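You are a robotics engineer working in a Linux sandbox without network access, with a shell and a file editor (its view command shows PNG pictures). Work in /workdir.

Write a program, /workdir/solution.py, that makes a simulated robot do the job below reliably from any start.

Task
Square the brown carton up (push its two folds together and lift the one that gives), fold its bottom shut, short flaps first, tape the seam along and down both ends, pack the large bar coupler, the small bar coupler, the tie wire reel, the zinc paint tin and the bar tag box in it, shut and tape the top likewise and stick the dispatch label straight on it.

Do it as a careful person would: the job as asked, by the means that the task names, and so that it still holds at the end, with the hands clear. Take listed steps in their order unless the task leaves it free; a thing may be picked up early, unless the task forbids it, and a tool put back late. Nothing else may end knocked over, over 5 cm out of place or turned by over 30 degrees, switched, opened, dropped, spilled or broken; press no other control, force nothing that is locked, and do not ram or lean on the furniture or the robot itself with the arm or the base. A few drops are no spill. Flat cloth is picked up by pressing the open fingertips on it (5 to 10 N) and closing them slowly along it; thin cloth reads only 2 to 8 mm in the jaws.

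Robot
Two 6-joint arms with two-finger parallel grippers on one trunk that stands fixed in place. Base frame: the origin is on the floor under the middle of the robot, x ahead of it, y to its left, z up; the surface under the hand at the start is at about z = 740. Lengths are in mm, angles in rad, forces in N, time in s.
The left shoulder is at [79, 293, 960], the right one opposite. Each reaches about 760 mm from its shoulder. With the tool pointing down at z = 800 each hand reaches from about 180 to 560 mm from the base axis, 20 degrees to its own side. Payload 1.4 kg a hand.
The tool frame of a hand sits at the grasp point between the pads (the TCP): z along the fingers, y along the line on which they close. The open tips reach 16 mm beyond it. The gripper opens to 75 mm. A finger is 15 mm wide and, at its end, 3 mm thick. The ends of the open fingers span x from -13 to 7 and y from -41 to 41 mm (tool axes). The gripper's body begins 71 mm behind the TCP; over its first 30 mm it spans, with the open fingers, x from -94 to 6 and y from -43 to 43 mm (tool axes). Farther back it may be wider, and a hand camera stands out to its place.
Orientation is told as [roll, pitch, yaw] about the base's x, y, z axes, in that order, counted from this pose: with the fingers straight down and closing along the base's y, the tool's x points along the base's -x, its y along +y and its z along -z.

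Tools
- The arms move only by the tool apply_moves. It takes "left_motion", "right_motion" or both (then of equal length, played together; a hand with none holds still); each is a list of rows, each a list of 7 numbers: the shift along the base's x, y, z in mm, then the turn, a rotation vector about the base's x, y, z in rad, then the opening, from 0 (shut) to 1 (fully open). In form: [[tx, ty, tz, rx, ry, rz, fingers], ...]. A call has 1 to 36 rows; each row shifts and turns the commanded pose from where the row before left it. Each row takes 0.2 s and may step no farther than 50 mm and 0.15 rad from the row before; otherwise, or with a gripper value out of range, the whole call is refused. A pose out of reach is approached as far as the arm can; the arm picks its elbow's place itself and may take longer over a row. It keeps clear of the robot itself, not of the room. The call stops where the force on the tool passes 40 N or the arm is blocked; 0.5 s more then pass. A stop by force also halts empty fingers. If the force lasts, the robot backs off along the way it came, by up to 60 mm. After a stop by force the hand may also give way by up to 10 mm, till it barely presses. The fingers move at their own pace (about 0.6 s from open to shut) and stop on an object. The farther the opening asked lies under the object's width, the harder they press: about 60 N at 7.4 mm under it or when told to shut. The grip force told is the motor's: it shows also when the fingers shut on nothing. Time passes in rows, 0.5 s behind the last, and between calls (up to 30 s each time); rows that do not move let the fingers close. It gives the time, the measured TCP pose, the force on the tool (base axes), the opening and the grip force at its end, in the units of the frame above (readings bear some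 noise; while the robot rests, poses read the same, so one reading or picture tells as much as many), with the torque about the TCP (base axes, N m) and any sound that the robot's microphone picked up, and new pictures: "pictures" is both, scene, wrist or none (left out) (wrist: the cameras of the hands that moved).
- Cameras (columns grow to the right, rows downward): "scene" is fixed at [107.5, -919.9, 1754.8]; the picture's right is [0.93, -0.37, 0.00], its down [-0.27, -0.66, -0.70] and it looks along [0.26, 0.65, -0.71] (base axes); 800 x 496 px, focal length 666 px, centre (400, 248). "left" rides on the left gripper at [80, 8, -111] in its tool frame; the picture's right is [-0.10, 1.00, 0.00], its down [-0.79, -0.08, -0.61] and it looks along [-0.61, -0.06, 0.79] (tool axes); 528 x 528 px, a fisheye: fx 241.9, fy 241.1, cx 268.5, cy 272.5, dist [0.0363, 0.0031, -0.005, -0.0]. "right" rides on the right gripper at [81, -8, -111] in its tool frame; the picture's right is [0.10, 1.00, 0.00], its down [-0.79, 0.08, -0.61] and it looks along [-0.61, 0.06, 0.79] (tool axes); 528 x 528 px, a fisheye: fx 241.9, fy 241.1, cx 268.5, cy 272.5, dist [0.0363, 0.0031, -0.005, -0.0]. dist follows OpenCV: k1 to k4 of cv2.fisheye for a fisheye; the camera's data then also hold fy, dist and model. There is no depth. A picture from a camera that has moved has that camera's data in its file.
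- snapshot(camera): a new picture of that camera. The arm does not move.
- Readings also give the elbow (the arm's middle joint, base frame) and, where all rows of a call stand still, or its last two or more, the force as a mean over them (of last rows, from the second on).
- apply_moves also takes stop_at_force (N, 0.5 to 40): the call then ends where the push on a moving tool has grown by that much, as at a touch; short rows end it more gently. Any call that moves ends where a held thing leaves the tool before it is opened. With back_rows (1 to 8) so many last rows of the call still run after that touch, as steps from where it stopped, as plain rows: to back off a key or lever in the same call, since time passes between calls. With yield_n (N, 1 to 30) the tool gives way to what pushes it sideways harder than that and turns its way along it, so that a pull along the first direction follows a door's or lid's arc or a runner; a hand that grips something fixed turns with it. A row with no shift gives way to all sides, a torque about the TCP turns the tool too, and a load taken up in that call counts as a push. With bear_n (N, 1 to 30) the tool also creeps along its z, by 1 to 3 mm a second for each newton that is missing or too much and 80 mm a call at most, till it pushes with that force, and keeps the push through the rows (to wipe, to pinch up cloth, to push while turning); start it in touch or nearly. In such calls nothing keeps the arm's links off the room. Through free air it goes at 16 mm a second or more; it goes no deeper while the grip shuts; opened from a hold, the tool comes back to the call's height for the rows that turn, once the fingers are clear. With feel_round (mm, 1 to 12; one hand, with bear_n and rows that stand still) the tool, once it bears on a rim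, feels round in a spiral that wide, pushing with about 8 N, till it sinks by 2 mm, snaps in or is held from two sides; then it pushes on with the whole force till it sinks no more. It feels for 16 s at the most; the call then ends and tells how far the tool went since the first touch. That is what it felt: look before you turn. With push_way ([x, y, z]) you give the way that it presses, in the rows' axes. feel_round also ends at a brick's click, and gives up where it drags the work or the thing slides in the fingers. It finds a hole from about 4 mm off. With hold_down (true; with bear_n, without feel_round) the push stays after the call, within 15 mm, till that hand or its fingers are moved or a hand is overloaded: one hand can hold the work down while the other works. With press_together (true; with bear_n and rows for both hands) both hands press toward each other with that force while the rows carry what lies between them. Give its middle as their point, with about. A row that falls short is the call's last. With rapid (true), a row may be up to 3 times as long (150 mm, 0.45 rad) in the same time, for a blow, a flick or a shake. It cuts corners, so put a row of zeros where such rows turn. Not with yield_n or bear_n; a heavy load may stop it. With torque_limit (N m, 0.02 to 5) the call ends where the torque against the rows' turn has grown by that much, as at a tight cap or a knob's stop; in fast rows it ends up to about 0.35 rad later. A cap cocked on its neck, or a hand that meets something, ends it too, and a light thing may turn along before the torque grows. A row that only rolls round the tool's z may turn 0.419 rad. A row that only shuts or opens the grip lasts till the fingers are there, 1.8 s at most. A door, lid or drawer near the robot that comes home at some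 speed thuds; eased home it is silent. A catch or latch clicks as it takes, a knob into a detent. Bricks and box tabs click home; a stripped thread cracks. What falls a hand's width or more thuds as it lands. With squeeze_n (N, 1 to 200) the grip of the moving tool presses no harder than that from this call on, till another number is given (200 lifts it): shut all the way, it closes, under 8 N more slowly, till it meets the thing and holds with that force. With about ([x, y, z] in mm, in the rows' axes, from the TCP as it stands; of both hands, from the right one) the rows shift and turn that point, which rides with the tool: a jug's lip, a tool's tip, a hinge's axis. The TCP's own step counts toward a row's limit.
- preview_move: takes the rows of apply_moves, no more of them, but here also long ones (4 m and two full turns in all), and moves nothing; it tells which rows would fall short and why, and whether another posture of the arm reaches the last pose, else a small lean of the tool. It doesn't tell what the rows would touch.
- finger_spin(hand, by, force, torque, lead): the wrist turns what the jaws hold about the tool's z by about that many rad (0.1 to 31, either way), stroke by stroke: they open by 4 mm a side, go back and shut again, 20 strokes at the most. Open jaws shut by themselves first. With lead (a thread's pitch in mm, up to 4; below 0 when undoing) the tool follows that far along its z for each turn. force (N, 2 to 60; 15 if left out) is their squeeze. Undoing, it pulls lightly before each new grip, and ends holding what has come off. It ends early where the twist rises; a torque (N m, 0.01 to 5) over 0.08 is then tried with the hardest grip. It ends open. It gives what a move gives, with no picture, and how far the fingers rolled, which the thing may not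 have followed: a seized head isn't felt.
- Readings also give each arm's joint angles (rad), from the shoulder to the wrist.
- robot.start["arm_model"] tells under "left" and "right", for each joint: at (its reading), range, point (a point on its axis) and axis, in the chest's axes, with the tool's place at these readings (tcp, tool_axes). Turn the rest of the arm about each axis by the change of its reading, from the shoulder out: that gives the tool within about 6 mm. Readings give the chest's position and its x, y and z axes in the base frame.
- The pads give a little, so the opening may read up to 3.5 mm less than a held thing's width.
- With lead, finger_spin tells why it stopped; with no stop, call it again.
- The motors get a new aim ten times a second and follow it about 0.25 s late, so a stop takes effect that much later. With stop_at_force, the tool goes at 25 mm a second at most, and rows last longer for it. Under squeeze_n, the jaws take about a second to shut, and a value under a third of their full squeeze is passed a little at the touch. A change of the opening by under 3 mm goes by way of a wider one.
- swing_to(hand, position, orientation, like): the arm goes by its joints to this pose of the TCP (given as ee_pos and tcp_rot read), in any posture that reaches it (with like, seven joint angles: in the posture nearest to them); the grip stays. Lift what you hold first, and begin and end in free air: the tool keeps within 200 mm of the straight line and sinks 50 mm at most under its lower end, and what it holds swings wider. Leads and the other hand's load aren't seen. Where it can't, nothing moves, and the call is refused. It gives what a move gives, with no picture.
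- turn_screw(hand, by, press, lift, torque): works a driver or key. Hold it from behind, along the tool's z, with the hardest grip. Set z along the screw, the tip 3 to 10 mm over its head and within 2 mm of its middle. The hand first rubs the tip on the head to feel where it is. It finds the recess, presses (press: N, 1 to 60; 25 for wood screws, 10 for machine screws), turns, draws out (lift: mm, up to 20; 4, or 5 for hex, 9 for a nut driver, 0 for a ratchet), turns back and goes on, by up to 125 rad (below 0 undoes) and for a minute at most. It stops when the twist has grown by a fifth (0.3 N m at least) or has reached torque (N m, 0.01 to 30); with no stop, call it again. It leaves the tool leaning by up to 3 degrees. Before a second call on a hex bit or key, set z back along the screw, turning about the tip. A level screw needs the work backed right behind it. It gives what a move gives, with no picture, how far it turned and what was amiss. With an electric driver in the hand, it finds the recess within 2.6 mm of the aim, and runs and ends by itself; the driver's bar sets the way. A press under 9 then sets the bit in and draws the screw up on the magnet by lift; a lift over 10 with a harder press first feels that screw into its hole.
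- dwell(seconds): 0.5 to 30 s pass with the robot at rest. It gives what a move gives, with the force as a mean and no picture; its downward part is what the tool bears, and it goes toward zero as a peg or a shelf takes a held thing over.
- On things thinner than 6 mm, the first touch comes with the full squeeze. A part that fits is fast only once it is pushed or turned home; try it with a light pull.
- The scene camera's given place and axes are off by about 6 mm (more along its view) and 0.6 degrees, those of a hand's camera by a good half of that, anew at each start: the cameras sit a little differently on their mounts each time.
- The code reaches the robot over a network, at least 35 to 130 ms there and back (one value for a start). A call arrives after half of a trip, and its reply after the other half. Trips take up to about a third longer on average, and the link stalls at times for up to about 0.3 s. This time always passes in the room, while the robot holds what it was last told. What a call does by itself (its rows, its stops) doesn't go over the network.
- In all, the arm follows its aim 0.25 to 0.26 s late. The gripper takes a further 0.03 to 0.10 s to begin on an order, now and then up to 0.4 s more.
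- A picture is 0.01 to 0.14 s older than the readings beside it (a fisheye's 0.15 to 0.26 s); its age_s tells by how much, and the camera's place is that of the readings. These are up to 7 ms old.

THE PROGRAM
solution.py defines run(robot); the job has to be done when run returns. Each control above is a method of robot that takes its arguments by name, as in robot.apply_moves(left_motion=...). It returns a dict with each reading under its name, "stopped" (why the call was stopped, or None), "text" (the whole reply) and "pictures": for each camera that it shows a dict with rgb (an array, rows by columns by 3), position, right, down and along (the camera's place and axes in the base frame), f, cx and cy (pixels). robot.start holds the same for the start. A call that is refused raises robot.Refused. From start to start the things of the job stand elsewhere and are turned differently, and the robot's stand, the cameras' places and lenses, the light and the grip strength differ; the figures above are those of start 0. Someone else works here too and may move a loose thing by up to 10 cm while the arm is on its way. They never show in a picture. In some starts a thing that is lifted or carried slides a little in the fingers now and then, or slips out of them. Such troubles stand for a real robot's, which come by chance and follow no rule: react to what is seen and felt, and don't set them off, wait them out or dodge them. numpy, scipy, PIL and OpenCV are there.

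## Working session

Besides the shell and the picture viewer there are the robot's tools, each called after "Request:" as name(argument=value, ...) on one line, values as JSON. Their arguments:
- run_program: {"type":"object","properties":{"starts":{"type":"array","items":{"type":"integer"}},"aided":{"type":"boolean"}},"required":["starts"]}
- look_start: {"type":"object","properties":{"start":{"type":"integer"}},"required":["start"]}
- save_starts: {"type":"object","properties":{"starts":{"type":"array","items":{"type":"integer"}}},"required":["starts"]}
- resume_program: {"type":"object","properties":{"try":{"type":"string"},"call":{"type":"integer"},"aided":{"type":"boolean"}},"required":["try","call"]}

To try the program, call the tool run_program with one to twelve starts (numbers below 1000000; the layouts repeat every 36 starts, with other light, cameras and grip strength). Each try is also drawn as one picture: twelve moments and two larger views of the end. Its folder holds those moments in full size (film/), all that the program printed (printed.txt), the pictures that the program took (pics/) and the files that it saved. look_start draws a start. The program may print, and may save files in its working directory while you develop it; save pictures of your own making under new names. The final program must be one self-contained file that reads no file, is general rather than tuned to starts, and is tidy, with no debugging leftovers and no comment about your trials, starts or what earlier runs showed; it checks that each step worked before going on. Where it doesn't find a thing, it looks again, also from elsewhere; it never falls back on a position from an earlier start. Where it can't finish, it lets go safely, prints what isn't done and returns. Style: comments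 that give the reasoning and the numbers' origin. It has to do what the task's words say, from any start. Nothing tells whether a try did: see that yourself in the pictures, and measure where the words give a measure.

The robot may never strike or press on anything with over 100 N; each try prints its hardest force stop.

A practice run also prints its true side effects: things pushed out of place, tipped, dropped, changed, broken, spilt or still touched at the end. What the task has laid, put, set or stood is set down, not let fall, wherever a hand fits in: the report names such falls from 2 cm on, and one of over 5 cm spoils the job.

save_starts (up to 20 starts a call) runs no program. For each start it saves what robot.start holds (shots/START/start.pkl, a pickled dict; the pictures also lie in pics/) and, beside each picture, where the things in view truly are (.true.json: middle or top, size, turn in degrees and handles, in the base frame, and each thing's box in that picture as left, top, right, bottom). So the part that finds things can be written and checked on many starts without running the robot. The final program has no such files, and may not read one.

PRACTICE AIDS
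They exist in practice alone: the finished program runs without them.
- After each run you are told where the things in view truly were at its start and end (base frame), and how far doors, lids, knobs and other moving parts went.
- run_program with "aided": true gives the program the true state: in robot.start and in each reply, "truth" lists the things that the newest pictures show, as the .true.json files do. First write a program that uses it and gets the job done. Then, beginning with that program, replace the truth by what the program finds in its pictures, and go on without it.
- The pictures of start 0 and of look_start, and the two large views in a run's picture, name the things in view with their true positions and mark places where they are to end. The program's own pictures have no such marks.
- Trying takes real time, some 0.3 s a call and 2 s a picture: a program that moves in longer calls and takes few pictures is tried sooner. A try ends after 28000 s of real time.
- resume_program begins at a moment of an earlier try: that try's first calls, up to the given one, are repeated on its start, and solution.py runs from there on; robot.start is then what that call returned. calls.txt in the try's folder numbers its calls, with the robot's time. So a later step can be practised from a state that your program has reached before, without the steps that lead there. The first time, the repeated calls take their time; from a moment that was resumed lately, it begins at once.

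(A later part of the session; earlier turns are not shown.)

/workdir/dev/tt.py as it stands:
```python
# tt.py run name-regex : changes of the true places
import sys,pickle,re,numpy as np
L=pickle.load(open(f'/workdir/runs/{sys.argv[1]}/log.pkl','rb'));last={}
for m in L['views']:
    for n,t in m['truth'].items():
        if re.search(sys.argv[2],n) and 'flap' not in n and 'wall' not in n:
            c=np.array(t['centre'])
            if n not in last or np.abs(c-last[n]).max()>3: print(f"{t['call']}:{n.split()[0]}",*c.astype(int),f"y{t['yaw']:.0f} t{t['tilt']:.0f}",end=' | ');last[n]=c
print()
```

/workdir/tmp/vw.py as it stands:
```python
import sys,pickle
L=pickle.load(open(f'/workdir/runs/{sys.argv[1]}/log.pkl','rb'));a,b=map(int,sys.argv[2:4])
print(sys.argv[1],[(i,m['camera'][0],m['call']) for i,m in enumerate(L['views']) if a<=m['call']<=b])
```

Request:
run_program(starts=[2,16,23,27,28,29,30,31,32,33,34,35], aided=true)

```text
start 2: the program ran to its end; ended at 948 s after 471 calls; force stops 0; side effects: none; picture: runs/089_start2/film.png
truly, at the start (base frame, mm): brown carton middle [410.0, -145.0, 742.0], turned -90.0 degrees; large bar coupler middle [311.0, 214.0, 756.0], turned -173.0 degrees; brown carton inside top [365.0, -145.0, 828.0], turned -90.0 degrees; small bar coupler middle [423.0, 61.0, 753.0], turned 125.0 degrees; tie wire reel middle [285.0, 31.0, 755.0], turned -175.0 degrees; zinc paint tin middle [405.0, 250.0, 760.0], turned 73.0 degrees; bar tag box middle [418.0, 147.0, 755.0], turned -172.0 degrees; dispatch label middle [555.0, 70.0, 815.0], turned -90.0 degrees; brown carton left bottom flap middle [320.0, -110.0, 749.0], turned to 0.0 degrees (shut 90.0, open 0.0); brown carton front bottom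 flap middle [316.0, -145.0, 742.0], turned to 0.0 degrees (shut 90.0, open 0.0); brown carton left wall middle [410.0, -110.0, 749.0], turned to 2.0 degrees (shut 90.0, open 0.0); brown carton left top flap middle [500.0, -110.0, 749.0], turned to 0.0 degrees (shut 90.0, open 0.0); brown carton back bottom flap middle [316.0, -315.0, 752.0], turned to 0.0 degrees (shut 90.0, open 0.0); brown carton front top flap middle [504.0, -145.0, 742.0], turned to 0.0 degrees (shut 90.0, open 0.0); brown carton back wall middle [410.0, -315.0, 752.0], turned to 178.0 degrees (shut 90.0, open 0.0); brown carton back top flap middle [504.0, -315.0, 752.0], turned to 0.0 degrees (shut 90.0, open 0.0)
truly, at the end (base frame, mm): brown carton middle [545.0, -127.0, 792.0], turned -84.0 degrees; dispatch label middle [417.0, -141.0, 845.0], turned -175.0 degrees; brown carton right top flap middle [466.0, -214.0, 839.0], turned to 89.9 degrees (shut 90.0, open 0.0); brown carton back top flap middle [415.0, -141.0, 843.0], turned to 90.2 degrees (shut 90.0, open 0.0)
truly, parts that move: brown carton left bottom flap turns from 90 (shut) to 0 (open) degrees: 0 at the start, 0 to 164.7 on the way, 89.7 at the end; brown carton front bottom flap turns from 90 (shut) to 0 (open) degrees: 0 at the start, -1.3 to 90.3 on the way, 90 at the end; brown carton left wall turns from 90 (shut) to 0 (open) degrees: 2 at the start, 2 to 133.9 on the way, 89.5 at the end; brown carton left top flap turns from 90 (shut) to 0 (open) degrees: 0 at the start, -7.9 to 162.9 on the way, 89.9 at the end; brown carton back bottom flap turns from 90 (shut) to 0 (open) degrees: 0 at the start, 0 to 90.3 on the way, 90 at the end; brown carton front top flap turns from 90 (shut) to 0 (open) degrees: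 0 at the start, 0 to 90.3 on the way, 90.1 at the end; brown carton back wall turns from 90 (shut) to 0 (open) degrees: 178 at the start, 46.1 to 178 on the way, 90.5 at the end; brown carton back top flap turns from 90 (shut) to 0 (open) degrees: 0 at the start, 0 to 90.3 on the way, 90.2 at the end

start 16: the program ran to its end; ended at 1092 s after 609 calls; force stops 0; side effects: none; picture: runs/089_start16/film.png
truly, at the start (base frame, mm): brown carton middle [510.0, -145.0, 742.0], turned -90.0 degrees; large bar coupler middle [389.0, 222.0, 756.0], turned 117.0 degrees; brown carton inside top [465.0, -145.0, 828.0], turned -90.0 degrees; small bar coupler middle [512.0, 241.0, 753.0], turned 137.0 degrees; tie wire reel middle [694.0, -44.0, 755.0], turned -109.0 degrees; zinc paint tin middle [548.0, 68.0, 760.0], turned -15.0 degrees; bar tag box middle [632.0, 194.0, 755.0], turned 104.0 degrees; dispatch label middle [655.0, 70.0, 815.0], turned -90.0 degrees; brown carton left bottom flap middle [420.0, -110.0, 749.0], turned to 0.0 degrees (shut 90.0, open 0.0); brown carton front bottom flap middle [416.0, -145.0, 742.0], turned to 0.0 degrees (shut 90.0, open 0.0); brown carton left wall middle [510.0, -110.0, 749.0], turned to 2.0 degrees (shut 90.0, open 0.0); brown carton back bottom flap middle [416.0, -315.0, 752.0], turned to 0.0 degrees (shut 90.0, open 0.0); brown carton back wall middle [510.0, -315.0, 752.0], turned to 178.0 degrees (shut 90.0, open 0.0); brown carton left top flap middle [600.0, -110.0, 749.0], turned to 0.0 degrees (shut 90.0, open 0.0); brown carton front top flap middle [604.0, -145.0, 742.0], turned to 0.0 degrees (shut 90.0, open 0.0); brown carton back top flap middle [604.0, -315.0, 752.0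], turned to 0.0 degrees (shut 90.0, open 0.0)
truly, at the end (base frame, mm): brown carton middle [534.0, -128.0, 792.0], turned -84.0 degrees; brown carton inside top [448.0, -137.0, 748.0], turned -84.0 degrees; dispatch label middle [655.0, 70.0, 815.0], turned -90.0 degrees; brown carton right top flap middle [457.0, -217.0, 839.0], turned to 90.0 degrees (shut 90.0, open 0.0); brown carton back top flap middle [405.0, -144.0, 843.0], turned to 90.3 degrees (shut 90.0, open 0.0)
truly, parts that move: brown carton left bottom flap turns from 90 (shut) to 0 (open) degrees: 0 at the start, 0 to 163 on the way, 89.7 at the end; brown carton front bottom flap turns from 90 (shut) to 0 (open) degrees: 0 at the start, -3.4 to 90.3 on the way, 90 at the end; brown carton left wall turns from 90 (shut) to 0 (open) degrees: 2 at the start, 2 to 134.9 on the way, 89.3 at the end; brown carton back bottom flap turns from 90 (shut) to 0 (open) degrees: 0 at the start, -3.7 to 90.3 on the way, 90 at the end; brown carton back wall turns from 90 (shut) to 0 (open) degrees: 178 at the start, 45.1 to 178 on the way, 90.7 at the end; brown carton left top flap turns from 90 (shut) to 0 (open) degrees: 0 at the start, 0 to 163.8 on the way, 90 at the end; brown carton front top flap turns from 90 (shut) to 0 (open) degrees: 0 at the start, 0 to 90.3 on the way, 90.2 at the end; brown carton back top flap turns from 90 (shut) to 0 (open) degrees: 0 at the start, 0 to 90.3 on the way, 90.3 at the end

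start 23: the program ran to its end; ended at 958 s after 459 calls; force stops 0; side effects: none; picture: runs/089_start23/film.png
truly, at the start (base frame, mm): large bar coupler middle [363.0, 290.0, 756.0], turned -2.0 degrees; brown carton inside top [394.0, -93.0, 828.0], turned -108.0 degrees; small bar coupler middle [371.0, 204.0, 753.0], turned -13.0 degrees; tie wire reel middle [549.0, 304.0, 755.0], turned -103.0 degrees; zinc paint tin middle [324.0, 113.0, 760.0], turned -78.0 degrees; bar tag box middle [283.0, 261.0, 755.0], turned -114.0 degrees; dispatch label middle [553.0, 120.0, 815.0], turned -101.0 degrees; brown carton front bottom flap middle [347.0, -78.0, 742.0], turned to 0.0 degrees (shut 90.0, open 0.0); brown carton left bottom flap middle [362.0, -46.0, 749.0], turned to 0.0 degrees (shut 90.0, open 0.0); brown carton back bottom flap middle [295.0, -240.0, 752.0], turned to 0.0 degrees (shut 90.0, open 0.0); brown carton left wall middle [448.0, -74.0, 749.0], turned to 2.0 degrees (shut 90.0, open 0.0); brown carton back wall middle [384.0, -269.0, 752.0], turned to 178.0 degrees (shut 90.0, open 0.0); brown carton left top flap middle [533.0, -101.0, 749.0], turned to 0.0 degrees (shut 90.0, open 0.0); brown carton front top flap middle [526.0, -136.0, 742.0], turned to 0.0 degrees (shut 90.0, open 0.0); brown carton back top flap middle [474.0, -298.0, 752.0], turned to 0.0 degrees (shut 90.0, open 0.0); label feeder middle [578.0, 115.0, 777.0], turned -101.0 degrees
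truly, at the end (base frame, mm): brown carton middle [550.0, -119.0, 792.0], turned -82.0 degrees; dispatch label middle [423.0, -140.0, 845.0], turned -172.0 degrees; brown carton right top flap middle [475.0, -210.0, 839.0], turned to 89.9 degrees (shut 90.0, open 0.0); brown carton back top flap middle [421.0, -139.0, 843.0], turned to 90.2 degrees (shut 90.0, open 0.0)
truly, parts that move: brown carton front bottom flap turns from 90 (shut) to 0 (open) degrees: 0 at the start, -1.8 to 90.3 on the way, 90 at the end; brown carton left bottom flap turns from 90 (shut) to 0 (open) degrees: 0 at the start, 0 to 163.8 on the way, 89.7 at the end; brown carton back bottom flap turns from 90 (shut) to 0 (open) degrees: 0 at the start, -0.7 to 90.3 on the way, 90 at the end; brown carton left wall turns from 90 (shut) to 0 (open) degrees: 2 at the start, 2 to 132.1 on the way, 89.4 at the end; brown carton back wall turns from 90 (shut) to 0 (open) degrees: 178 at the start, 47.9 to 178 on the way, 90.6 at the end; brown carton left top flap turns from 90 (shut) to 0 (open) degrees: 0 at the start, -2.5 to 162.4 on the way, 89.9 at the end; brown carton front top flap turns from 90 (shut) to 0 (open) degrees: 0 at the start, 0 to 90.3 on the way, 90.1 at the end; brown carton back top flap turns from 90 (shut) to 0 (open) degrees: 0 at the start, 0 to 90.3 on the way, 90.2 at the end

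start 27: the program ran to its end; ended at 1023 s after 509 calls; force stops 0; side effects: none; picture: runs/089_start27/film.png
truly, at the start (base frame, mm): large bar coupler middle [508.0, 304.0, 756.0], turned 3.0 degrees; brown carton inside top [465.0, 5.0, 828.0], turned -90.0 degrees; small bar coupler middle [502.0, 407.0, 753.0], turned 52.0 degrees; tie wire reel middle [510.0, 205.0, 755.0], turned -90.0 degrees; zinc paint tin middle [401.0, 370.0, 760.0], turned -153.0 degrees; bar tag box middle [638.0, 380.0, 755.0], turned 177.0 degrees; dispatch label middle [655.0, 220.0, 815.0], turned -90.0 degrees; brown carton front bottom flap middle [416.0, 5.0, 742.0], turned to 0.0 degrees (shut 90.0, open 0.0); brown carton left bottom flap middle [420.0, 40.0, 749.0], turned to 0.0 degrees (shut 90.0, open 0.0); brown carton back bottom flap middle [416.0, -165.0, 752.0], turned to 0.0 degrees (shut 90.0, open 0.0); brown carton right bottom flap middle [420.0, -200.0, 745.0], turned to -0.0 degrees (shut 90.0, open 0.0); brown carton left wall middle [510.0, 40.0, 749.0], turned to 2.0 degrees (shut 90.0, open 0.0); brown carton back wall middle [510.0, -165.0, 752.0], turned to 178.0 degrees (shut 90.0, open 0.0); brown carton right wall middle [510.0, -200.0, 745.0], turned to 2.0 degrees (shut 90.0, open 0.0); brown carton left top flap middle [600.0, 40.0, 749.0], turned to 0.0 degrees (shut 90.0, open 0.0); brown carton front top flap middle [604.0, 5.0, 742.0], turned to 0.0 degrees (shut 90.0, open 0.0)
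truly, at the end (base frame, mm): brown carton middle [549.0, -118.0, 792.0], turned -84.0 degrees; dispatch label middle [420.0, -129.0, 845.0], turned -175.0 degrees; brown carton right top flap middle [470.0, -206.0, 839.0], turned to 89.8 degrees (shut 90.0, open 0.0); brown carton back top flap middle [419.0, -133.0, 843.0], turned to 90.1 degrees (shut 90.0, open 0.0)
truly, parts that move: brown carton front bottom flap turns from 90 (shut) to 0 (open) degrees: 0 at the start, 0 to 90.3 on the way, 90 at the end; brown carton left bottom flap turns from 90 (shut) to 0 (open) degrees: 0 at the start, 0 to 164.2 on the way, 89.7 at the end; brown carton back bottom flap turns from 90 (shut) to 0 (open) degrees: 0 at the start, 0 to 90.3 on the way, 90 at the end; brown carton right bottom flap turns from 90 (shut) to 0 (open) degrees: -0 at the start, -0 to 166 on the way, 89.7 at the end; brown carton left wall turns from 90 (shut) to 0 (open) degrees: 2 at the start, 2 to 134.2 on the way, 89.4 at the end; brown carton back wall turns from 90 (shut) to 0 (open) degrees: 178 at the start, 45.8 to 178 on the way, 90.6 at the end; brown carton right wall turns from 90 (shut) to 0 (open) degrees: 2 at the start, 2 to 134.2 on the way, 89.4 at the end; brown carton left top flap turns from 90 (shut) to 0 (open) degrees: 0 at the start, 0 to 164.5 on the way, 89.8 at the end

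start 28: the program ran to its end; ended at 542 s after 318 calls; force stops 0; side effects: none; picture: runs/089_start28/film.png
truly, at the start (base frame, mm): brown carton middle [510.0, -145.0, 742.0], turned -90.0 degrees; large bar coupler middle [549.0, 44.0, 756.0], turned 98.0 degrees; brown carton inside top [465.0, -145.0, 828.0], turned -90.0 degrees; small bar coupler middle [352.0, 221.0, 753.0], turned 33.0 degrees; tie wire reel middle [686.0, -37.0, 755.0], turned -177.0 degrees; zinc paint tin middle [645.0, 239.0, 760.0], turned -82.0 degrees; bar tag box middle [532.0, 242.0, 755.0], turned 145.0 degrees; dispatch label middle [655.0, 70.0, 815.0], turned -90.0 degrees; brown carton left bottom flap middle [420.0, -110.0, 749.0], turned to 0.0 degrees (shut 90.0, open 0.0); brown carton front bottom flap middle [416.0, -145.0, 742.0], turned to 0.0 degrees (shut 90.0, open 0.0); brown carton left wall middle [510.0, -110.0, 749.0], turned to 2.0 degrees (shut 90.0, open 0.0); brown carton back bottom flap middle [416.0, -315.0, 752.0], turned to 0.0 degrees (shut 90.0, open 0.0); brown carton back wall middle [510.0, -315.0, 752.0], turned to 178.0 degrees (shut 90.0, open 0.0); brown carton left top flap middle [600.0, -110.0, 749.0], turned to 0.0 degrees (shut 90.0, open 0.0); brown carton front top flap middle [604.0, -145.0, 742.0], turned to 0.0 degrees (shut 90.0, open 0.0); brown carton back top flap middle [604.0, -315.0, 752.0], turned to 0.0 degrees (shut 90.0, open 0.0)
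truly, at the end (base frame, mm): brown carton middle [531.0, -124.0, 792.0], turned -83.0 degrees; large bar coupler middle [443.0, -231.0, 763.0], turned 100.0 degrees; brown carton inside top [445.0, -135.0, 748.0], turned -83.0 degrees; small bar coupler middle [352.0, 221.0, 753.0], turned 33.0 degrees; tie wire reel middle [686.0, -37.0, 755.0], turned -177.0 degrees; zinc paint tin middle [645.0, 239.0, 760.0], turned -82.0 degrees; bar tag box middle [532.0, 242.0, 755.0], turned 145.0 degrees; dispatch label middle [655.0, 70.0, 815.0], turned -90.0 degrees; brown carton right top flap middle [460.0, -257.0, 882.0], turned to 1.4 degrees (shut 90.0, open 0.0); brown carton back top flap middle [360.0, -150.0, 886.0], turned to 0.7 degrees (shut 90.0, open 0.0); brown carton front top flap middle [530.0, -124.0, 886.0], turned to 0.9 degrees (shut 90.0, open 0.0)
truly, parts that move: brown carton left bottom flap turns from 90 (shut) to 0 (open) degrees: 0 at the start, 0 to 164.7 on the way, 90 at the end; brown carton front bottom flap turns from 90 (shut) to 0 (open) degrees: 0 at the start, 0 to 90.3 on the way, 90.2 at the end; brown carton left wall turns from 90 (shut) to 0 (open) degrees: 2 at the start, 2 to 134.5 on the way, 88.7 at the end; brown carton back bottom flap turns from 90 (shut) to 0 (open) degrees: 0 at the start, 0 to 90.3 on the way, 90 at the end; brown carton back wall turns from 90 (shut) to 0 (open) degrees: 178 at the start, 45.5 to 178 on the way, 91.3 at the end; brown carton left top flap turns from 90 (shut) to 0 (open) degrees: 0 at the start, 0 to 6.7 on the way, 1.4 at the end; brown carton front top flap turns from 90 (shut) to 0 (open) degrees: 0 at the start, 0 to 0.9 on the way, 0.9 at the end; brown carton back top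 flap turns from 90 (shut) to 0 (open) degrees: 0 at the start, 0 to 0.8 on the way, 0.7 at the end

start 29: the program ran to its end; ended at 389 s after 229 calls; force stops 0; side effects: none; picture: runs/089_start29/film.png
truly, at the start (base frame, mm): brown carton middle [529.0, -210.0, 742.0], turned -68.0 degrees; large bar coupler middle [466.0, 48.0, 756.0], turned 42.0 degrees; brown carton inside top [487.0, -227.0, 828.0], turned -68.0 degrees; small bar coupler middle [410.0, 271.0, 753.0], turned -39.0 degrees; tie wire reel middle [377.0, -55.0, 755.0], turned -8.0 degrees; zinc paint tin middle [414.0, 167.0, 760.0], turned -91.0 degrees; bar tag box middle [537.0, 201.0, 755.0], turned 108.0 degrees; dispatch label middle [586.0, 14.0, 815.0], turned -94.0 degrees; brown carton left bottom flap middle [432.0, -211.0, 749.0], turned to 0.0 degrees (shut 90.0, open 0.0); brown carton front bottom flap middle [442.0, -245.0, 742.0], turned to 0.0 degrees (shut 90.0, open 0.0); brown carton left wall middle [516.0, -178.0, 749.0], turned to 2.0 degrees (shut 90.0, open 0.0); brown carton back bottom flap middle [505.0, -403.0, 752.0], turned to 0.0 degrees (shut 90.0, open 0.0); brown carton left top flap middle [599.0, -144.0, 749.0], turned to 0.0 degrees (shut 90.0, open 0.0); brown carton front top flap middle [616.0, -175.0, 742.0], turned to 0.0 degrees (shut 90.0, open 0.0); brown carton back wall middle [592.0, -368.0, 752.0], turned to 178.0 degrees (shut 90.0, open 0.0); label feeder middle [612.0, 12.0, 777.0], turned -94.0 degrees
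truly, at the end (base frame, mm): large bar coupler middle [467.0, 49.0, 756.0], turned 41.0 degrees; small bar coupler middle [410.0, 271.0, 753.0], turned -39.0 degrees; tie wire reel middle [511.0, 300.0, 755.0], turned 7.0 degrees; zinc paint tin middle [414.0, 167.0, 760.0], turned -91.0 degrees; bar tag box middle [537.0, 201.0, 755.0], turned 108.0 degrees; dispatch label middle [586.0, 14.0, 815.0], turned -94.0 degrees; brown carton back bottom flap middle [392.0, -264.0, 906.0], turned to -0.4 degrees (shut 90.0, open 0.0); brown carton back wall middle [458.0, -196.0, 905.0], turned to 109.8 degrees (shut 90.0, open 0.0); brown carton back top flap middle [523.0, -129.0, 906.0], turned to -0.2 degrees (shut 90.0, open 0.0); brown carton right bottom flap middle [461.0, -325.0, 823.0], turned to 1.0 degrees (shut 90.0, open 0.0); brown carton left bottom flap middle [288.0, -156.0, 824.0], turned to 1.4 degrees (shut 90.0, open 0.0)
truly, parts that move: brown carton left bottom flap turns from 90 (shut) to 0 (open) degrees: 0 at the start, 0 to 4.2 on the way, 1.4 at the end; brown carton front bottom flap turns from 90 (shut) to 0 (open) degrees: 0 at the start, 0 to 0.9 on the way, 0.4 at the end; brown carton left wall turns from 90 (shut) to 0 (open) degrees: 2 at the start, 2 to 134 on the way, 70.2 at the end; brown carton back bottom flap turns from 90 (shut) to 0 (open) degrees: 0 at the start, -2.9 to 0.6 on the way, -0.4 at the end; brown carton left top flap turns from 90 (shut) to 0 (open) degrees: 0 at the start, 0 to 6.7 on the way, 5.5 at the end; brown carton front top flap turns from 90 (shut) to 0 (open) degrees: 0 at the start, -0.1 to 0.7 on the way, 0.3 at the end; brown carton back wall turns from 90 (shut) to 0 (open) degrees: 178 at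 the start, 46 to 178 on the way, 109.8 at the end; brown carton right bottom flap turns from 90 (shut) to 0 (open) degrees: -0 at the start, -0.1 to 4.2 on the way, 1 at the end

start 30: the program ran to its end; ended at 1027 s after 543 calls; force stops 1, the hardest at 40 N; side effects: none; picture: runs/089_start30/film.png
truly, at the start (base frame, mm): brown carton middle [442.0, -193.0, 742.0], turned -92.0 degrees; large bar coupler middle [346.0, 283.0, 756.0], turned -117.0 degrees; brown carton inside top [398.0, -191.0, 828.0], turned -92.0 degrees; small bar coupler middle [326.0, 168.0, 753.0], turned 104.0 degrees; tie wire reel middle [412.0, 61.0, 755.0], turned 107.0 degrees; zinc paint tin middle [527.0, 118.0, 760.0], turned -159.0 degrees; bar tag box middle [453.0, 240.0, 755.0], turned 22.0 degrees; dispatch label middle [646.0, 74.0, 815.0], turned -103.0 degrees; brown carton left bottom flap middle [354.0, -154.0, 749.0], turned to 0.0 degrees (shut 90.0, open 0.0); brown carton front bottom flap middle [349.0, -189.0, 742.0], turned to 0.0 degrees (shut 90.0, open 0.0); brown carton left wall middle [444.0, -158.0, 749.0], turned to 2.0 degrees (shut 90.0, open 0.0); brown carton back bottom flap middle [342.0, -359.0, 752.0], turned to 0.0 degrees (shut 90.0, open 0.0); brown carton left top flap middle [534.0, -161.0, 749.0], turned to 0.0 degrees (shut 90.0, open 0.0); brown carton back wall middle [436.0, -363.0, 752.0], turned to 178.0 degrees (shut 90.0, open 0.0); brown carton front top flap middle [536.0, -196.0, 742.0], turned to 0.0 degrees (shut 90.0, open 0.0); brown carton back top flap middle [530.0, -366.0, 752.0], turned to 0.0 degrees (shut 90.0, open 0.0)
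truly, at the end (base frame, mm): brown carton middle [543.0, -132.0, 792.0], turned -85.0 degrees; dispatch label middle [414.0, -143.0, 845.0], turned -175.0 degrees; brown carton right top flap middle [464.0, -219.0, 839.0], turned to 89.9 degrees (shut 90.0, open 0.0); brown carton back top flap middle [413.0, -145.0, 843.0], turned to 90.2 degrees (shut 90.0, open 0.0)
truly, parts that move: brown carton left bottom flap turns from 90 (shut) to 0 (open) degrees: 0 at the start, 0 to 163.5 on the way, 89.7 at the end; brown carton front bottom flap turns from 90 (shut) to 0 (open) degrees: 0 at the start, -6.9 to 90.3 on the way, 90 at the end; brown carton left wall turns from 90 (shut) to 0 (open) degrees: 2 at the start, 2 to 135 on the way, 89.8 at the end; brown carton back bottom flap turns from 90 (shut) to 0 (open) degrees: 0 at the start, -7.5 to 90.3 on the way, 90 at the end; brown carton left top flap turns from 90 (shut) to 0 (open) degrees: 0 at the start, 0 to 164.6 on the way, 89.9 at the end; brown carton back wall turns from 90 (shut) to 0 (open) degrees: 178 at the start, 45 to 178 on the way, 90.2 at the end; brown carton front top flap turns from 90 (shut) to 0 (open) degrees: 0 at the start, -0.5 to 90.3 on the way, 90.1 at the end; brown carton back top flap turns from 90 (shut) to 0 (open) degrees: 0 at the start, -0.4 to 90.3 on the way, 90.2 at the end

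start 31: the program ran to its end; ended at 1017 s after 524 calls; force stops 0; side effects: none; picture: runs/089_start31/film.png
truly, at the start (base frame, mm): brown carton middle [510.0, -10.0, 742.0], turned -74.0 degrees; large bar coupler middle [332.0, 313.0, 756.0], turned 113.0 degrees; brown carton inside top [467.0, -22.0, 828.0], turned -74.0 degrees; small bar coupler middle [422.0, 301.0, 753.0], turned 36.0 degrees; tie wire reel middle [423.0, 410.0, 755.0], turned -87.0 degrees; zinc paint tin middle [515.0, 441.0, 760.0], turned 19.0 degrees; bar tag box middle [463.0, 189.0, 755.0], turned -104.0 degrees; dispatch label middle [590.0, 243.0, 815.0], turned -87.0 degrees; brown carton left bottom flap middle [414.0, -1.0, 749.0], turned to 0.0 degrees (shut 90.0, open 0.0); brown carton front bottom flap middle [419.0, -36.0, 742.0], turned to 0.0 degrees (shut 90.0, open 0.0); brown carton left wall middle [500.0, 23.0, 749.0], turned to 2.0 degrees (shut 90.0, open 0.0); label feeder middle [616.0, 244.0, 777.0], turned -87.0 degrees; brown carton back bottom flap middle [465.0, -199.0, 752.0], turned to 0.0 degrees (shut 90.0, open 0.0); brown carton left top flap middle [587.0, 48.0, 749.0], turned to 0.0 degrees (shut 90.0, open 0.0); brown carton front top flap middle [600.0, 15.0, 742.0], turned to 0.0 degrees (shut 90.0, open 0.0); brown carton back wall middle [555.0, -174.0, 752.0], turned to 178.0 degrees (shut 90.0, open 0.0)
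truly, at the end (base frame, mm): brown carton middle [549.0, -130.0, 792.0], turned -86.0 degrees; dispatch label middle [421.0, -144.0, 845.0], turned -177.0 degrees; brown carton right top flap middle [467.0, -215.0, 839.0], turned to 89.9 degrees (shut 90.0, open 0.0); brown carton back top flap middle [419.0, -140.0, 843.0], turned to 90.1 degrees (shut 90.0, open 0.0)
truly, parts that move: brown carton left bottom flap turns from 90 (shut) to 0 (open) degrees: 0 at the start, 0 to 164 on the way, 89.7 at the end; brown carton front bottom flap turns from 90 (shut) to 0 (open) degrees: 0 at the start, -3.1 to 90.3 on the way, 90 at the end; brown carton left wall turns from 90 (shut) to 0 (open) degrees: 2 at the start, 2 to 133.1 on the way, 89.4 at the end; brown carton back bottom flap turns from 90 (shut) to 0 (open) degrees: 0 at the start, -1.5 to 90.3 on the way, 90 at the end; brown carton left top flap turns from 90 (shut) to 0 (open) degrees: 0 at the start, 0 to 164.9 on the way, 89.9 at the end; brown carton front top flap turns from 90 (shut) to 0 (open) degrees: 0 at the start, 0 to 90.3 on the way, 90.1 at the end; brown carton back wall turns from 90 (shut) to 0 (open) degrees: 178 at the start, 46.9 to 178 on the way, 90.6 at the end; brown carton right bottom flap turns from 90 (shut) to 0 (open) degrees: -0 at the start, -0 to 164.9 on the way, 89.7 at the end

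start 32: the program ran to its end; ended at 1065 s after 547 calls; force stops 0; side effects: none; picture: runs/089_start32/film.png
truly, at the start (base frame, mm): brown carton middle [347.0, -67.0, 742.0], turned -58.0 degrees; large bar coupler middle [263.0, 195.0, 756.0], turned 112.0 degrees; brown carton inside top [309.0, -90.0, 828.0], turned -58.0 degrees; small bar coupler middle [361.0, 141.0, 753.0], turned -83.0 degrees; tie wire reel middle [448.0, 210.0, 755.0], turned 38.0 degrees; zinc paint tin middle [333.0, 336.0, 760.0], turned -60.0 degrees; bar tag box middle [520.0, 325.0, 755.0], turned -84.0 degrees; dispatch label middle [548.0, 205.0, 815.0], turned -89.0 degrees; brown carton left bottom flap middle [252.0, -84.0, 749.0], turned to 0.0 degrees (shut 90.0, open 0.0); brown carton left wall middle [329.0, -37.0, 749.0], turned to 2.0 degrees (shut 90.0, open 0.0); brown carton front bottom flap middle [267.0, -116.0, 742.0], turned to 0.0 degrees (shut 90.0, open 0.0); brown carton left top flap middle [405.0, 11.0, 749.0], turned to 0.0 degrees (shut 90.0, open 0.0); brown carton front top flap middle [427.0, -17.0, 742.0], turned to 0.0 degrees (shut 90.0, open 0.0); brown carton back bottom flap middle [357.0, -260.0, 752.0], turned to 0.0 degrees (shut 90.0, open 0.0); brown carton back wall middle [437.0, -211.0, 752.0], turned to 178.0 degrees (shut 90.0, open 0.0); label feeder middle [574.0, 205.0, 777.0], turned -89.0 degrees
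truly, at the end (base frame, mm): brown carton middle [553.0, -123.0, 792.0], turned -84.0 degrees; dispatch label middle [423.0, -140.0, 845.0], turned -174.0 degrees; brown carton right top flap middle [475.0, -212.0, 839.0], turned to 89.9 degrees (shut 90.0, open 0.0); brown carton back top flap middle [424.0, -139.0, 843.0], turned to 90.1 degrees (shut 90.0, open 0.0)
truly, parts that move: brown carton left bottom flap turns from 90 (shut) to 0 (open) degrees: 0 at the start, 0 to 164.6 on the way, 89.7 at the end; brown carton left wall turns from 90 (shut) to 0 (open) degrees: 2 at the start, 2 to 133.8 on the way, 89.3 at the end; brown carton front bottom flap turns from 90 (shut) to 0 (open) degrees: 0 at the start, 0 to 90.3 on the way, 90 at the end; brown carton left top flap turns from 90 (shut) to 0 (open) degrees: 0 at the start, 0 to 163.3 on the way, 89.9 at the end; brown carton front top flap turns from 90 (shut) to 0 (open) degrees: 0 at the start, -0.5 to 90.3 on the way, 90.1 at the end; brown carton back bottom flap turns from 90 (shut) to 0 (open) degrees: 0 at the start, 0 to 90 on the way, 90 at the end; brown carton back wall turns from 90 (shut) to 0 (open) degrees: 178 at the start, 46.2 to 178 on the way, 90.7 at the end; brown carton back top flap turns from 90 (shut) to 0 (open) degrees: 0 at the start, 0 to 90.3 on the way, 90.1 at the end

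start 33: the program ran to its end; ended at 1095 s after 539 calls; force stops 0; side effects: none; picture: runs/089_start33/film.png
truly, at the start (base frame, mm): brown carton middle [327.0, -67.0, 742.0], turned -83.0 degrees; large bar coupler middle [426.0, 397.0, 756.0], turned -31.0 degrees; brown carton inside top [282.0, -72.0, 828.0], turned -83.0 degrees; small bar coupler middle [594.0, 301.0, 753.0], turned -57.0 degrees; tie wire reel middle [444.0, 238.0, 755.0], turned -151.0 degrees; zinc paint tin middle [322.0, 359.0, 760.0], turned -50.0 degrees; bar tag box middle [341.0, 163.0, 755.0], turned -8.0 degrees; dispatch label middle [557.0, 164.0, 815.0], turned -111.0 degrees; brown carton left bottom flap middle [233.0, -43.0, 749.0], turned to 0.0 degrees (shut 90.0, open 0.0); brown carton left wall middle [322.0, -32.0, 749.0], turned to 2.0 degrees (shut 90.0, open 0.0); brown carton front bottom flap middle [234.0, -78.0, 742.0], turned to 0.0 degrees (shut 90.0, open 0.0); brown carton left top flap middle [412.0, -21.0, 749.0], turned to 0.0 degrees (shut 90.0, open 0.0); brown carton front top flap middle [420.0, -55.0, 742.0], turned to 0.0 degrees (shut 90.0, open 0.0); brown carton back bottom flap middle [255.0, -247.0, 752.0], turned to 0.0 degrees (shut 90.0, open 0.0); brown carton back wall middle [348.0, -235.0, 752.0], turned to 178.0 degrees (shut 90.0, open 0.0); label feeder middle [581.0, 154.0, 777.0], turned -111.0 degrees
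truly, at the end (base frame, mm): brown carton middle [534.0, -125.0, 792.0], turned -83.0 degrees; dispatch label middle [411.0, -143.0, 845.0], turned -173.0 degrees; brown carton right top flap middle [457.0, -215.0, 839.0], turned to 89.9 degrees (shut 90.0, open 0.0); brown carton back top flap middle [405.0, -143.0, 843.0], turned to 90.2 degrees (shut 90.0, open 0.0)
truly, parts that move: brown carton left bottom flap turns from 90 (shut) to 0 (open) degrees: 0 at the start, 0 to 164.2 on the way, 89.7 at the end; brown carton left wall turns from 90 (shut) to 0 (open) degrees: 2 at the start, 2 to 133 on the way, 89.3 at the end; brown carton front bottom flap turns from 90 (shut) to 0 (open) degrees: 0 at the start, -0.1 to 90.3 on the way, 90 at the end; brown carton left top flap turns from 90 (shut) to 0 (open) degrees: 0 at the start, 0 to 163.4 on the way, 89.9 at the end; brown carton front top flap turns from 90 (shut) to 0 (open) degrees: 0 at the start, 0 to 90.3 on the way, 90.1 at the end; brown carton back bottom flap turns from 90 (shut) to 0 (open) degrees: 0 at the start, 0 to 90.2 on the way, 90 at the end; brown carton back wall turns from 90 (shut) to 0 (open) degrees: 178 at the start, 47 to 178 on the way, 90.7 at the end; brown carton back top flap turns from 90 (shut) to 0 (open) degrees: 0 at the start, -0.3 to 90.3 on the way, 90.2 at the end

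start 34: the program ran to its end; ended at 1510 s after 762 calls; force stops 0; side effects: none; picture: runs/089_start34/film.png
truly, at the start (base frame, mm): brown carton middle [460.0, 5.0, 742.0], turned -90.0 degrees; large bar coupler middle [442.0, 289.0, 756.0], turned 78.0 degrees; brown carton inside top [415.0, 5.0, 828.0], turned -90.0 degrees; small bar coupler middle [358.0, 170.0, 753.0], turned -20.0 degrees; tie wire reel middle [460.0, 205.0, 755.0], turned -90.0 degrees; zinc paint tin middle [416.0, 371.0, 760.0], turned 47.0 degrees; bar tag box middle [529.0, 401.0, 755.0], turned 134.0 degrees; dispatch label middle [605.0, 220.0, 815.0], turned -90.0 degrees; brown carton left bottom flap middle [370.0, 40.0, 749.0], turned to 0.0 degrees (shut 90.0, open 0.0); brown carton front bottom flap middle [366.0, 5.0, 742.0], turned to 0.0 degrees (shut 90.0, open 0.0); brown carton back bottom flap middle [366.0, -165.0, 752.0], turned to 0.0 degrees (shut 90.0, open 0.0); brown carton left wall middle [460.0, 40.0, 749.0], turned to 2.0 degrees (shut 90.0, open 0.0); brown carton back wall middle [460.0, -165.0, 752.0], turned to 178.0 degrees (shut 90.0, open 0.0); brown carton left top flap middle [550.0, 40.0, 749.0], turned to 0.0 degrees (shut 90.0, open 0.0); brown carton front top flap middle [554.0, 5.0, 742.0], turned to 0.0 degrees (shut 90.0, open 0.0); brown carton back top flap middle [554.0, -165.0, 752.0], turned to 0.0 degrees (shut 90.0, open 0.0)
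truly, at the end (base frame, mm): brown carton middle [539.0, -128.0, 792.0], turned -83.0 degrees; dispatch label middle [407.0, -146.0, 845.0], turned -173.0 degrees; brown carton right top flap middle [463.0, -217.0, 839.0], turned to 89.9 degrees (shut 90.0, open 0.0); brown carton back top flap middle [410.0, -145.0, 843.0], turned to 90.1 degrees (shut 90.0, open 0.0)
truly, parts that move: brown carton left bottom flap turns from 90 (shut) to 0 (open) degrees: 0 at the start, 0 to 162.9 on the way, 89.7 at the end; brown carton front bottom flap turns from 90 (shut) to 0 (open) degrees: 0 at the start, -5.2 to 90.3 on the way, 90 at the end; brown carton back bottom flap turns from 90 (shut) to 0 (open) degrees: 0 at the start, -5.4 to 90.3 on the way, 90 at the end; brown carton left wall turns from 90 (shut) to 0 (open) degrees: 2 at the start, 2 to 133.3 on the way, 89.4 at the end; brown carton back wall turns from 90 (shut) to 0 (open) degrees: 178 at the start, 46.7 to 178 on the way, 90.6 at the end; brown carton left top flap turns from 90 (shut) to 0 (open) degrees: 0 at the start, -8.6 to 163.5 on the way, 89.9 at the end; brown carton front top flap turns from 90 (shut) to 0 (open) degrees: 0 at the start, -0.4 to 90.3 on the way, 90.1 at the end; brown carton back top flap turns from 90 (shut) to 0 (open) degrees: 0 at the start, 0 to 90.3 on the way, 90.1 at the end

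start 35: the program ran to its end; ended at 957 s after 468 calls; force stops 0; side effects: none; picture: runs/089_start35/film.png
truly, at the start (base frame, mm): large bar coupler middle [343.0, 280.0, 756.0], turned 127.0 degrees; brown carton inside top [404.0, -7.0, 828.0], turned -84.0 degrees; small bar coupler middle [525.0, 170.0, 753.0], turned -6.0 degrees; tie wire reel middle [444.0, 195.0, 755.0], turned 132.0 degrees; zinc paint tin middle [420.0, 415.0, 760.0], turned 123.0 degrees; bar tag box middle [609.0, 403.0, 755.0], turned -131.0 degrees; dispatch label middle [604.0, 231.0, 815.0], turned -91.0 degrees; brown carton front bottom flap middle [355.0, -13.0, 742.0], turned to 0.0 degrees (shut 90.0, open 0.0); brown carton left bottom flap middle [355.0, 23.0, 749.0], turned to 0.0 degrees (shut 90.0, open 0.0); brown carton back bottom flap middle [373.0, -182.0, 752.0], turned to 0.0 degrees (shut 90.0, open 0.0); brown carton left wall middle [445.0, 32.0, 749.0], turned to 2.0 degrees (shut 90.0, open 0.0); brown carton back wall middle [467.0, -171.0, 752.0], turned to 178.0 degrees (shut 90.0, open 0.0); brown carton left top flap middle [534.0, 42.0, 749.0], turned to 0.0 degrees (shut 90.0, open 0.0); brown carton front top flap middle [542.0, 8.0, 742.0], turned to 0.0 degrees (shut 90.0, open 0.0); brown carton back top flap middle [560.0, -161.0, 752.0], turned to 0.0 degrees (shut 90.0, open 0.0); label feeder middle [630.0, 230.0, 777.0], turned -91.0 degrees
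truly, at the end (base frame, mm): brown carton middle [546.0, -128.0, 792.0], turned -82.0 degrees; dispatch label middle [419.0, -144.0, 845.0], turned -173.0 degrees; brown carton right top flap middle [470.0, -218.0, 839.0], turned to 89.9 degrees (shut 90.0, open 0.0); brown carton back top flap middle [417.0, -146.0, 843.0], turned to 90.2 degrees (shut 90.0, open 0.0)
truly, parts that move: brown carton front bottom flap turns from 90 (shut) to 0 (open) degrees: 0 at the start, -1.7 to 90.3 on the way, 90 at the end; brown carton left bottom flap turns from 90 (shut) to 0 (open) degrees: 0 at the start, 0 to 164 on the way, 89.7 at the end; brown carton back bottom flap turns from 90 (shut) to 0 (open) degrees: 0 at the start, -1.6 to 90.3 on the way, 90 at the end; brown carton left wall turns from 90 (shut) to 0 (open) degrees: 2 at the start, 2 to 135 on the way, 89.4 at the end; brown carton back wall turns from 90 (shut) to 0 (open) degrees: 178 at the start, 45 to 178 on the way, 90.6 at the end; brown carton left top flap turns from 90 (shut) to 0 (open) degrees: 0 at the start, -1.7 to 163.8 on the way, 89.9 at the end; brown carton front top flap turns from 90 (shut) to 0 (open) degrees: 0 at the start, 0 to 90.3 on the way, 90.1 at the end; brown carton back top flap turns from 90 (shut) to 0 (open) degrees: 0 at the start, 0 to 90.3 on the way, 90.2 at the end
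```

```bash
cd /workdir; dev/s 089
```

```text
# 089_start16
 317 the zinc paint tin has slipped out of the fingers [pack:2946, take_up:2930, pass_on:2914, shift:2812, travel:944, follow:967, 
 486 the tape gun has slipped out of the fingers [tape:2689, return_gun:2613, lay_gun:2604, travel:944, follow:967, 
 555 the right hand has no room (-322 mm at best) [tape:2689, return_gun:2615, move_gun:2502, line_up:1741, best:731]
 564 the right hand has no room (-322 mm at best) [tape:2689, return_gun:2615, move_gun:2502, line_up:1741, best:731]
 572 the right hand has no room (-322 mm at best) [tape:2689, return_gun:2615, move_gun:2502, line_up:1741, best:731]
 580 the right hand has no room (-322 mm at best) [tape:2689, return_gun:2615, move_gun:2502, line_up:1741, best:731]
 588 the right hand has no room (-322 mm at best) [tape:2689, return_gun:2615, move_gun:2502, line_up:1741, best:731]
 596 the right hand has no room (-322 mm at best) [tape:2689, return_gun:2615, move_gun:2502, line_up:1741, best:731]
 604 the right hand has no room (-322 mm at best) [tape:2689, return_gun:2615, move_gun:2502, line_up:1741, best:731]
GAVE UP tape the top
# 089_start2
 256 the fingers have missed the zinc paint tin [pack:2946, take_up:2930, pass_on:2914, shift:2808, fetch:2766, take:1776, grasp:850]
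ALL DONE
# 089_start23
ALL DONE
# 089_start27
 385 the gun is not back in its place [tape:2687, run_gun:2663, check_gun:2591, return_gun:2619]
ALL DONE
# 089_start28
 248 the small bar coupler cannot be passed to the right hand [pack:2946, take_up:2930, pass_on:2916]
 257 the small bar coupler cannot be passed to the right hand [pack:2946, take_up:2930, pass_on:2916]
 265 the small bar coupler cannot be passed to the right hand [pack:2946, take_up:2930, pass_on:2916]
 277 the small bar coupler cannot be passed to the right hand [pack:2946, take_up:2930, pass_on:2916]
 285 the small bar coupler cannot be passed to the right hand [pack:2946, take_up:2930, pass_on:2916]
 293 the small bar coupler cannot be passed to the right hand [pack:2946, take_up:2930, pass_on:2916]
 305 the small bar coupler cannot be passed to the right hand [pack:2946, take_up:2930, pass_on:2916]
 313 the small bar coupler cannot be passed to the right hand [pack:2946, take_up:2930, pass_on:2916]
GAVE UP pack the small bar coupler
# 089_start29
 103 the carton fell back [stand_up:2162]
 127 the carton fell back [stand_up:2162]
 148 the carton fell back [stand_up:2162]
 184 the carton does not look as it should [stand_up:2160, tip_over:2147, carry:2101, locate_carton:1718]
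 196 the right hand has no room (-848 mm at best) [stand_up:2160, tip_over:2147, carry:2084, line_up:1741, best:731]
 204 the right hand has no room (-847 mm at best) [stand_up:2160, tip_over:2147, carry:2084, line_up:1741, best:731]
 216 the right hand has no room (-846 mm at best) [stand_up:2160, tip_over:2147, carry:2084, line_up:1741, best:731]
 224 the right hand has no room (-848 mm at best) [stand_up:2160, tip_over:2147, carry:2084, line_up:1741, best:731]
GAVE UP stand it with its bottom up
# 089_start30
 522 (right hand): the force on the tool passed its limit at 40 N (the readings are from after the stop) [press_label:3108, 
ALL DONE
# 089_start31
 343 the zinc paint tin has come down on something [pack:2950, put:1787]
ALL DONE
# 089_start32
 181 (right hand): the arm was blocked [tape:2689, return_gun:2613, lay_gun:2604, travel:944, follow:967, 
 355 a finger has come down on the bar tag box [pack:2946, take_up:2931, fetch:2766, take:1775]
 483 (right hand): the arm was blocked [tape:2689, return_gun:2613, lay_gun:2604, travel:944, follow:967, 
ALL DONE
# 089_start33
 49 a fingertip slipped off its fold [square_up:1992, unfold:1966]
 266 the small bar coupler has slipped out of the fingers [pack:2946, take_up:2930, pass_on:2914, shift:2808, fetch:2766, take:1778, 
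ALL DONE
# 089_start34
 320 the zinc paint tin has come down on something [pack:2950, put:1787]
 339 the zinc paint tin has come down on something [pack:2950, put:1787]
 469 the tape gun has slipped out of the fingers [tape:2687, run_gun:2682, 
 613 the tape gun has slipped out of the fingers [tape:2689, return_gun:2613, lay_gun:2604, travel:944, follow:967, 
ALL DONE
# 089_start35
ALL DONE
15:13
```

```bash
cd /workdir; dev/v 089_start16 "SETBACK 486" 42 | grep -v "match\|truth" | cut -c1-130; python3 dev/tt.py 089_start16 "gun" | cut -c1-700; python3 tmp/vw.py 089_start16 486 556
```

```text
SETBACK 486 the tape gun has slipped out of the fingers [tape:2689, return_gun:2613, lay_gun:2604, travel:944, follow:967, 
486  l at 390,289,1239 F 1,-0,1 gap 0.0
486  r at 567,-529,814 F -2,0,-1 gap 0.0
search tape gun 0 740 0.61 670,-542 -> 0.78 668,-541,75 true 670,-451,769
search tape gun 3 740 0.38 705,-427 -> 0.11 701,-425,-90 true 670,-451,769
search tape gun 4 740 0.43 690,-402 -> 0.09 696,-403,-107 true 670,-451,769
search tape gun 5 740 0.42 695,-407 -> 0.06 695,-406,-115 true 670,-451,769
search tape gun 0 740 0.56 674,-541 -> 0.79 669,-541,75 true 670,-451,769
search tape gun 3 740 0.33 661,-549 -> 0.55 656,-541,93 true 670,-451,769
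search tape gun 4 740 0.44 667,-537 -> 0.37 667,-540,89 true 670,-451,769
search tape gun 5 740 0.41 678,-537 -> 0.32 674,-538,85 true 670,-451,769
search tape gun 0 740 0.30 680,-672 -> 0.04 682,-672,68 true 670,-451,769
search tape gun 0 740 0.59 670,-542 -> 0.85 669,-540,75 true 670,-451,769
shove tape gun -69,-40 (-50, 30, 0) -756,-563
search tape gun 0 740 0.55 655,-587 -> 0.65 656,-583,92 true 630,-497,769
search tape gun 3 740 0.34 660,-622 -> 0.40 657,-616,-88 true 630,-497,769
search tape gun 4 740 0.38 655,-577 -> 0.17 653,-575,103 true 630,-497,769
search tape gun 5 740 0.36 655,-582 -> 0.17 652,-586,107 true 630,-497,769
search tape gun 0 740 0.59 662,-592 -> 0.67 658,-585,93 true 630,-497,769
search tape gun 3 740 0.32 663,-621 -> 0.44 659,-608,-88 true 630,-497,769
search tape gun 4 740 0.38 655,-579 -> 0.24 654,-576,103 true 630,-497,769
search tape gun 5 740 0.33 655,-579 -> 0.18 651,-576,107 true 630,-497,769
search tape gun 0 740 0.45 665,-562 -> 0.79 657,-585,92 true 630,-497,769
shove tape gun -69,40 (30, 42, -45) -232,-232
search tape gun 0 740 0.62 570,-542 -> 0.70 571,-540,85 true 556,-450,769
search tape gun 3 740 0.35 570,-572 -> 0.49 568,-567,-93 true 556,-450,769
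search tape gun 4 740 0.34 575,-542 -> 0.17 571,-538,95 true 556,-450,769
search tape gun 5 740 0.33 570,-537 -> 0.24 573,-535,91 true 556,-450,769
search tape gun 0 740 0.60 575,-534 -> 0.70 570,-539,85 true 556,-450,769
search tape gun 3 740 0.31 573,-543 -> 0.19 570,-541,86 true 556,-450,769
search tape gun 4 740 0.37 575,-536 -> 0.21 570,-538,95 true 556,-450,769
search tape gun 5 740 0.36 575,-536 -> 0.18 576,-534,98 true 556,-450,769
search tape gun 0 740 0.46 570,-522 -> 0.42 572,-522,84 true 556,-450,769
search tape gun 0 740 0.49 570,-542 -> 0.70 570,-538,84 true 556,-450,769
shove tape gun -35,-20 (-70, 75, -180) 17,17
search tape gun 0 740 0.55 555,-562 -> 0.67 554,-558,90 true 531,-471,769
search tape gun 3 740 0.36 555,-532 -> 0.37 554,-534,90 true 531,-471,769
search tape gun 4 740 0.34 545,-557 -> 0.30 551,-557,96 true 531,-471,769
search tape gun 5 740 0.31 545,-557 -> 0.23 554,-550,93 true 531,-471,769
5:red 554 -571 769 y10 t0 | 136:red 505 -523 769 y43 t0 | 143:red 450 -399 1002 y79 t93 | 177:red 500 -529 769 y45 t0 | 189:red 556 -579 769 y9 t0 | 454:red 498 -523 769 y46 t0 | 461:red 479 -399 915 y96 t90 | 487:red 670 -451 769 y76 t0 | 517:red 630 -497 769 y92 t0 | 530:red 556 -450 769 y84 t0 | 547:red 531 -471 769 y90 t0 | 
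089_start16 [(152, 'l', 487), (153, 'r', 488), (154, 's', 489), (155, 'l', 495), (156, 'r', 496), (157, 's', 497), (158, 's', 498), (159, 'l', 499), (160, 'r', 500), (161, 'r', 502), (162, 's', 503), (163, 'r', 505), (164, 's', 506), (165, 'r', 509), (166, 'r', 511), (167, 's', 512), (168, 's', 517), (169, 'l', 518), (170, 'r', 519), (171, 'r', 521), (172, 's', 522), (173, 'r', 524), (174, 's', 525), (175, 'r', 527), (176, 's', 530), (177, 'l', 531), (178, 'r', 532), (179, 'r', 534), (180, 's', 535), (181, 'r', 537), (182, 's', 538), (183, 'r', 540), (184, 'r', 542), (185, 's', 543), (186, 's', 547), (187, 'l', 548), (188, 'r', 549), (189, 'r', 551), (190, 's', 552), (191, 'r', 554), (192, 's', 555), (193, 'l', 556)]
```

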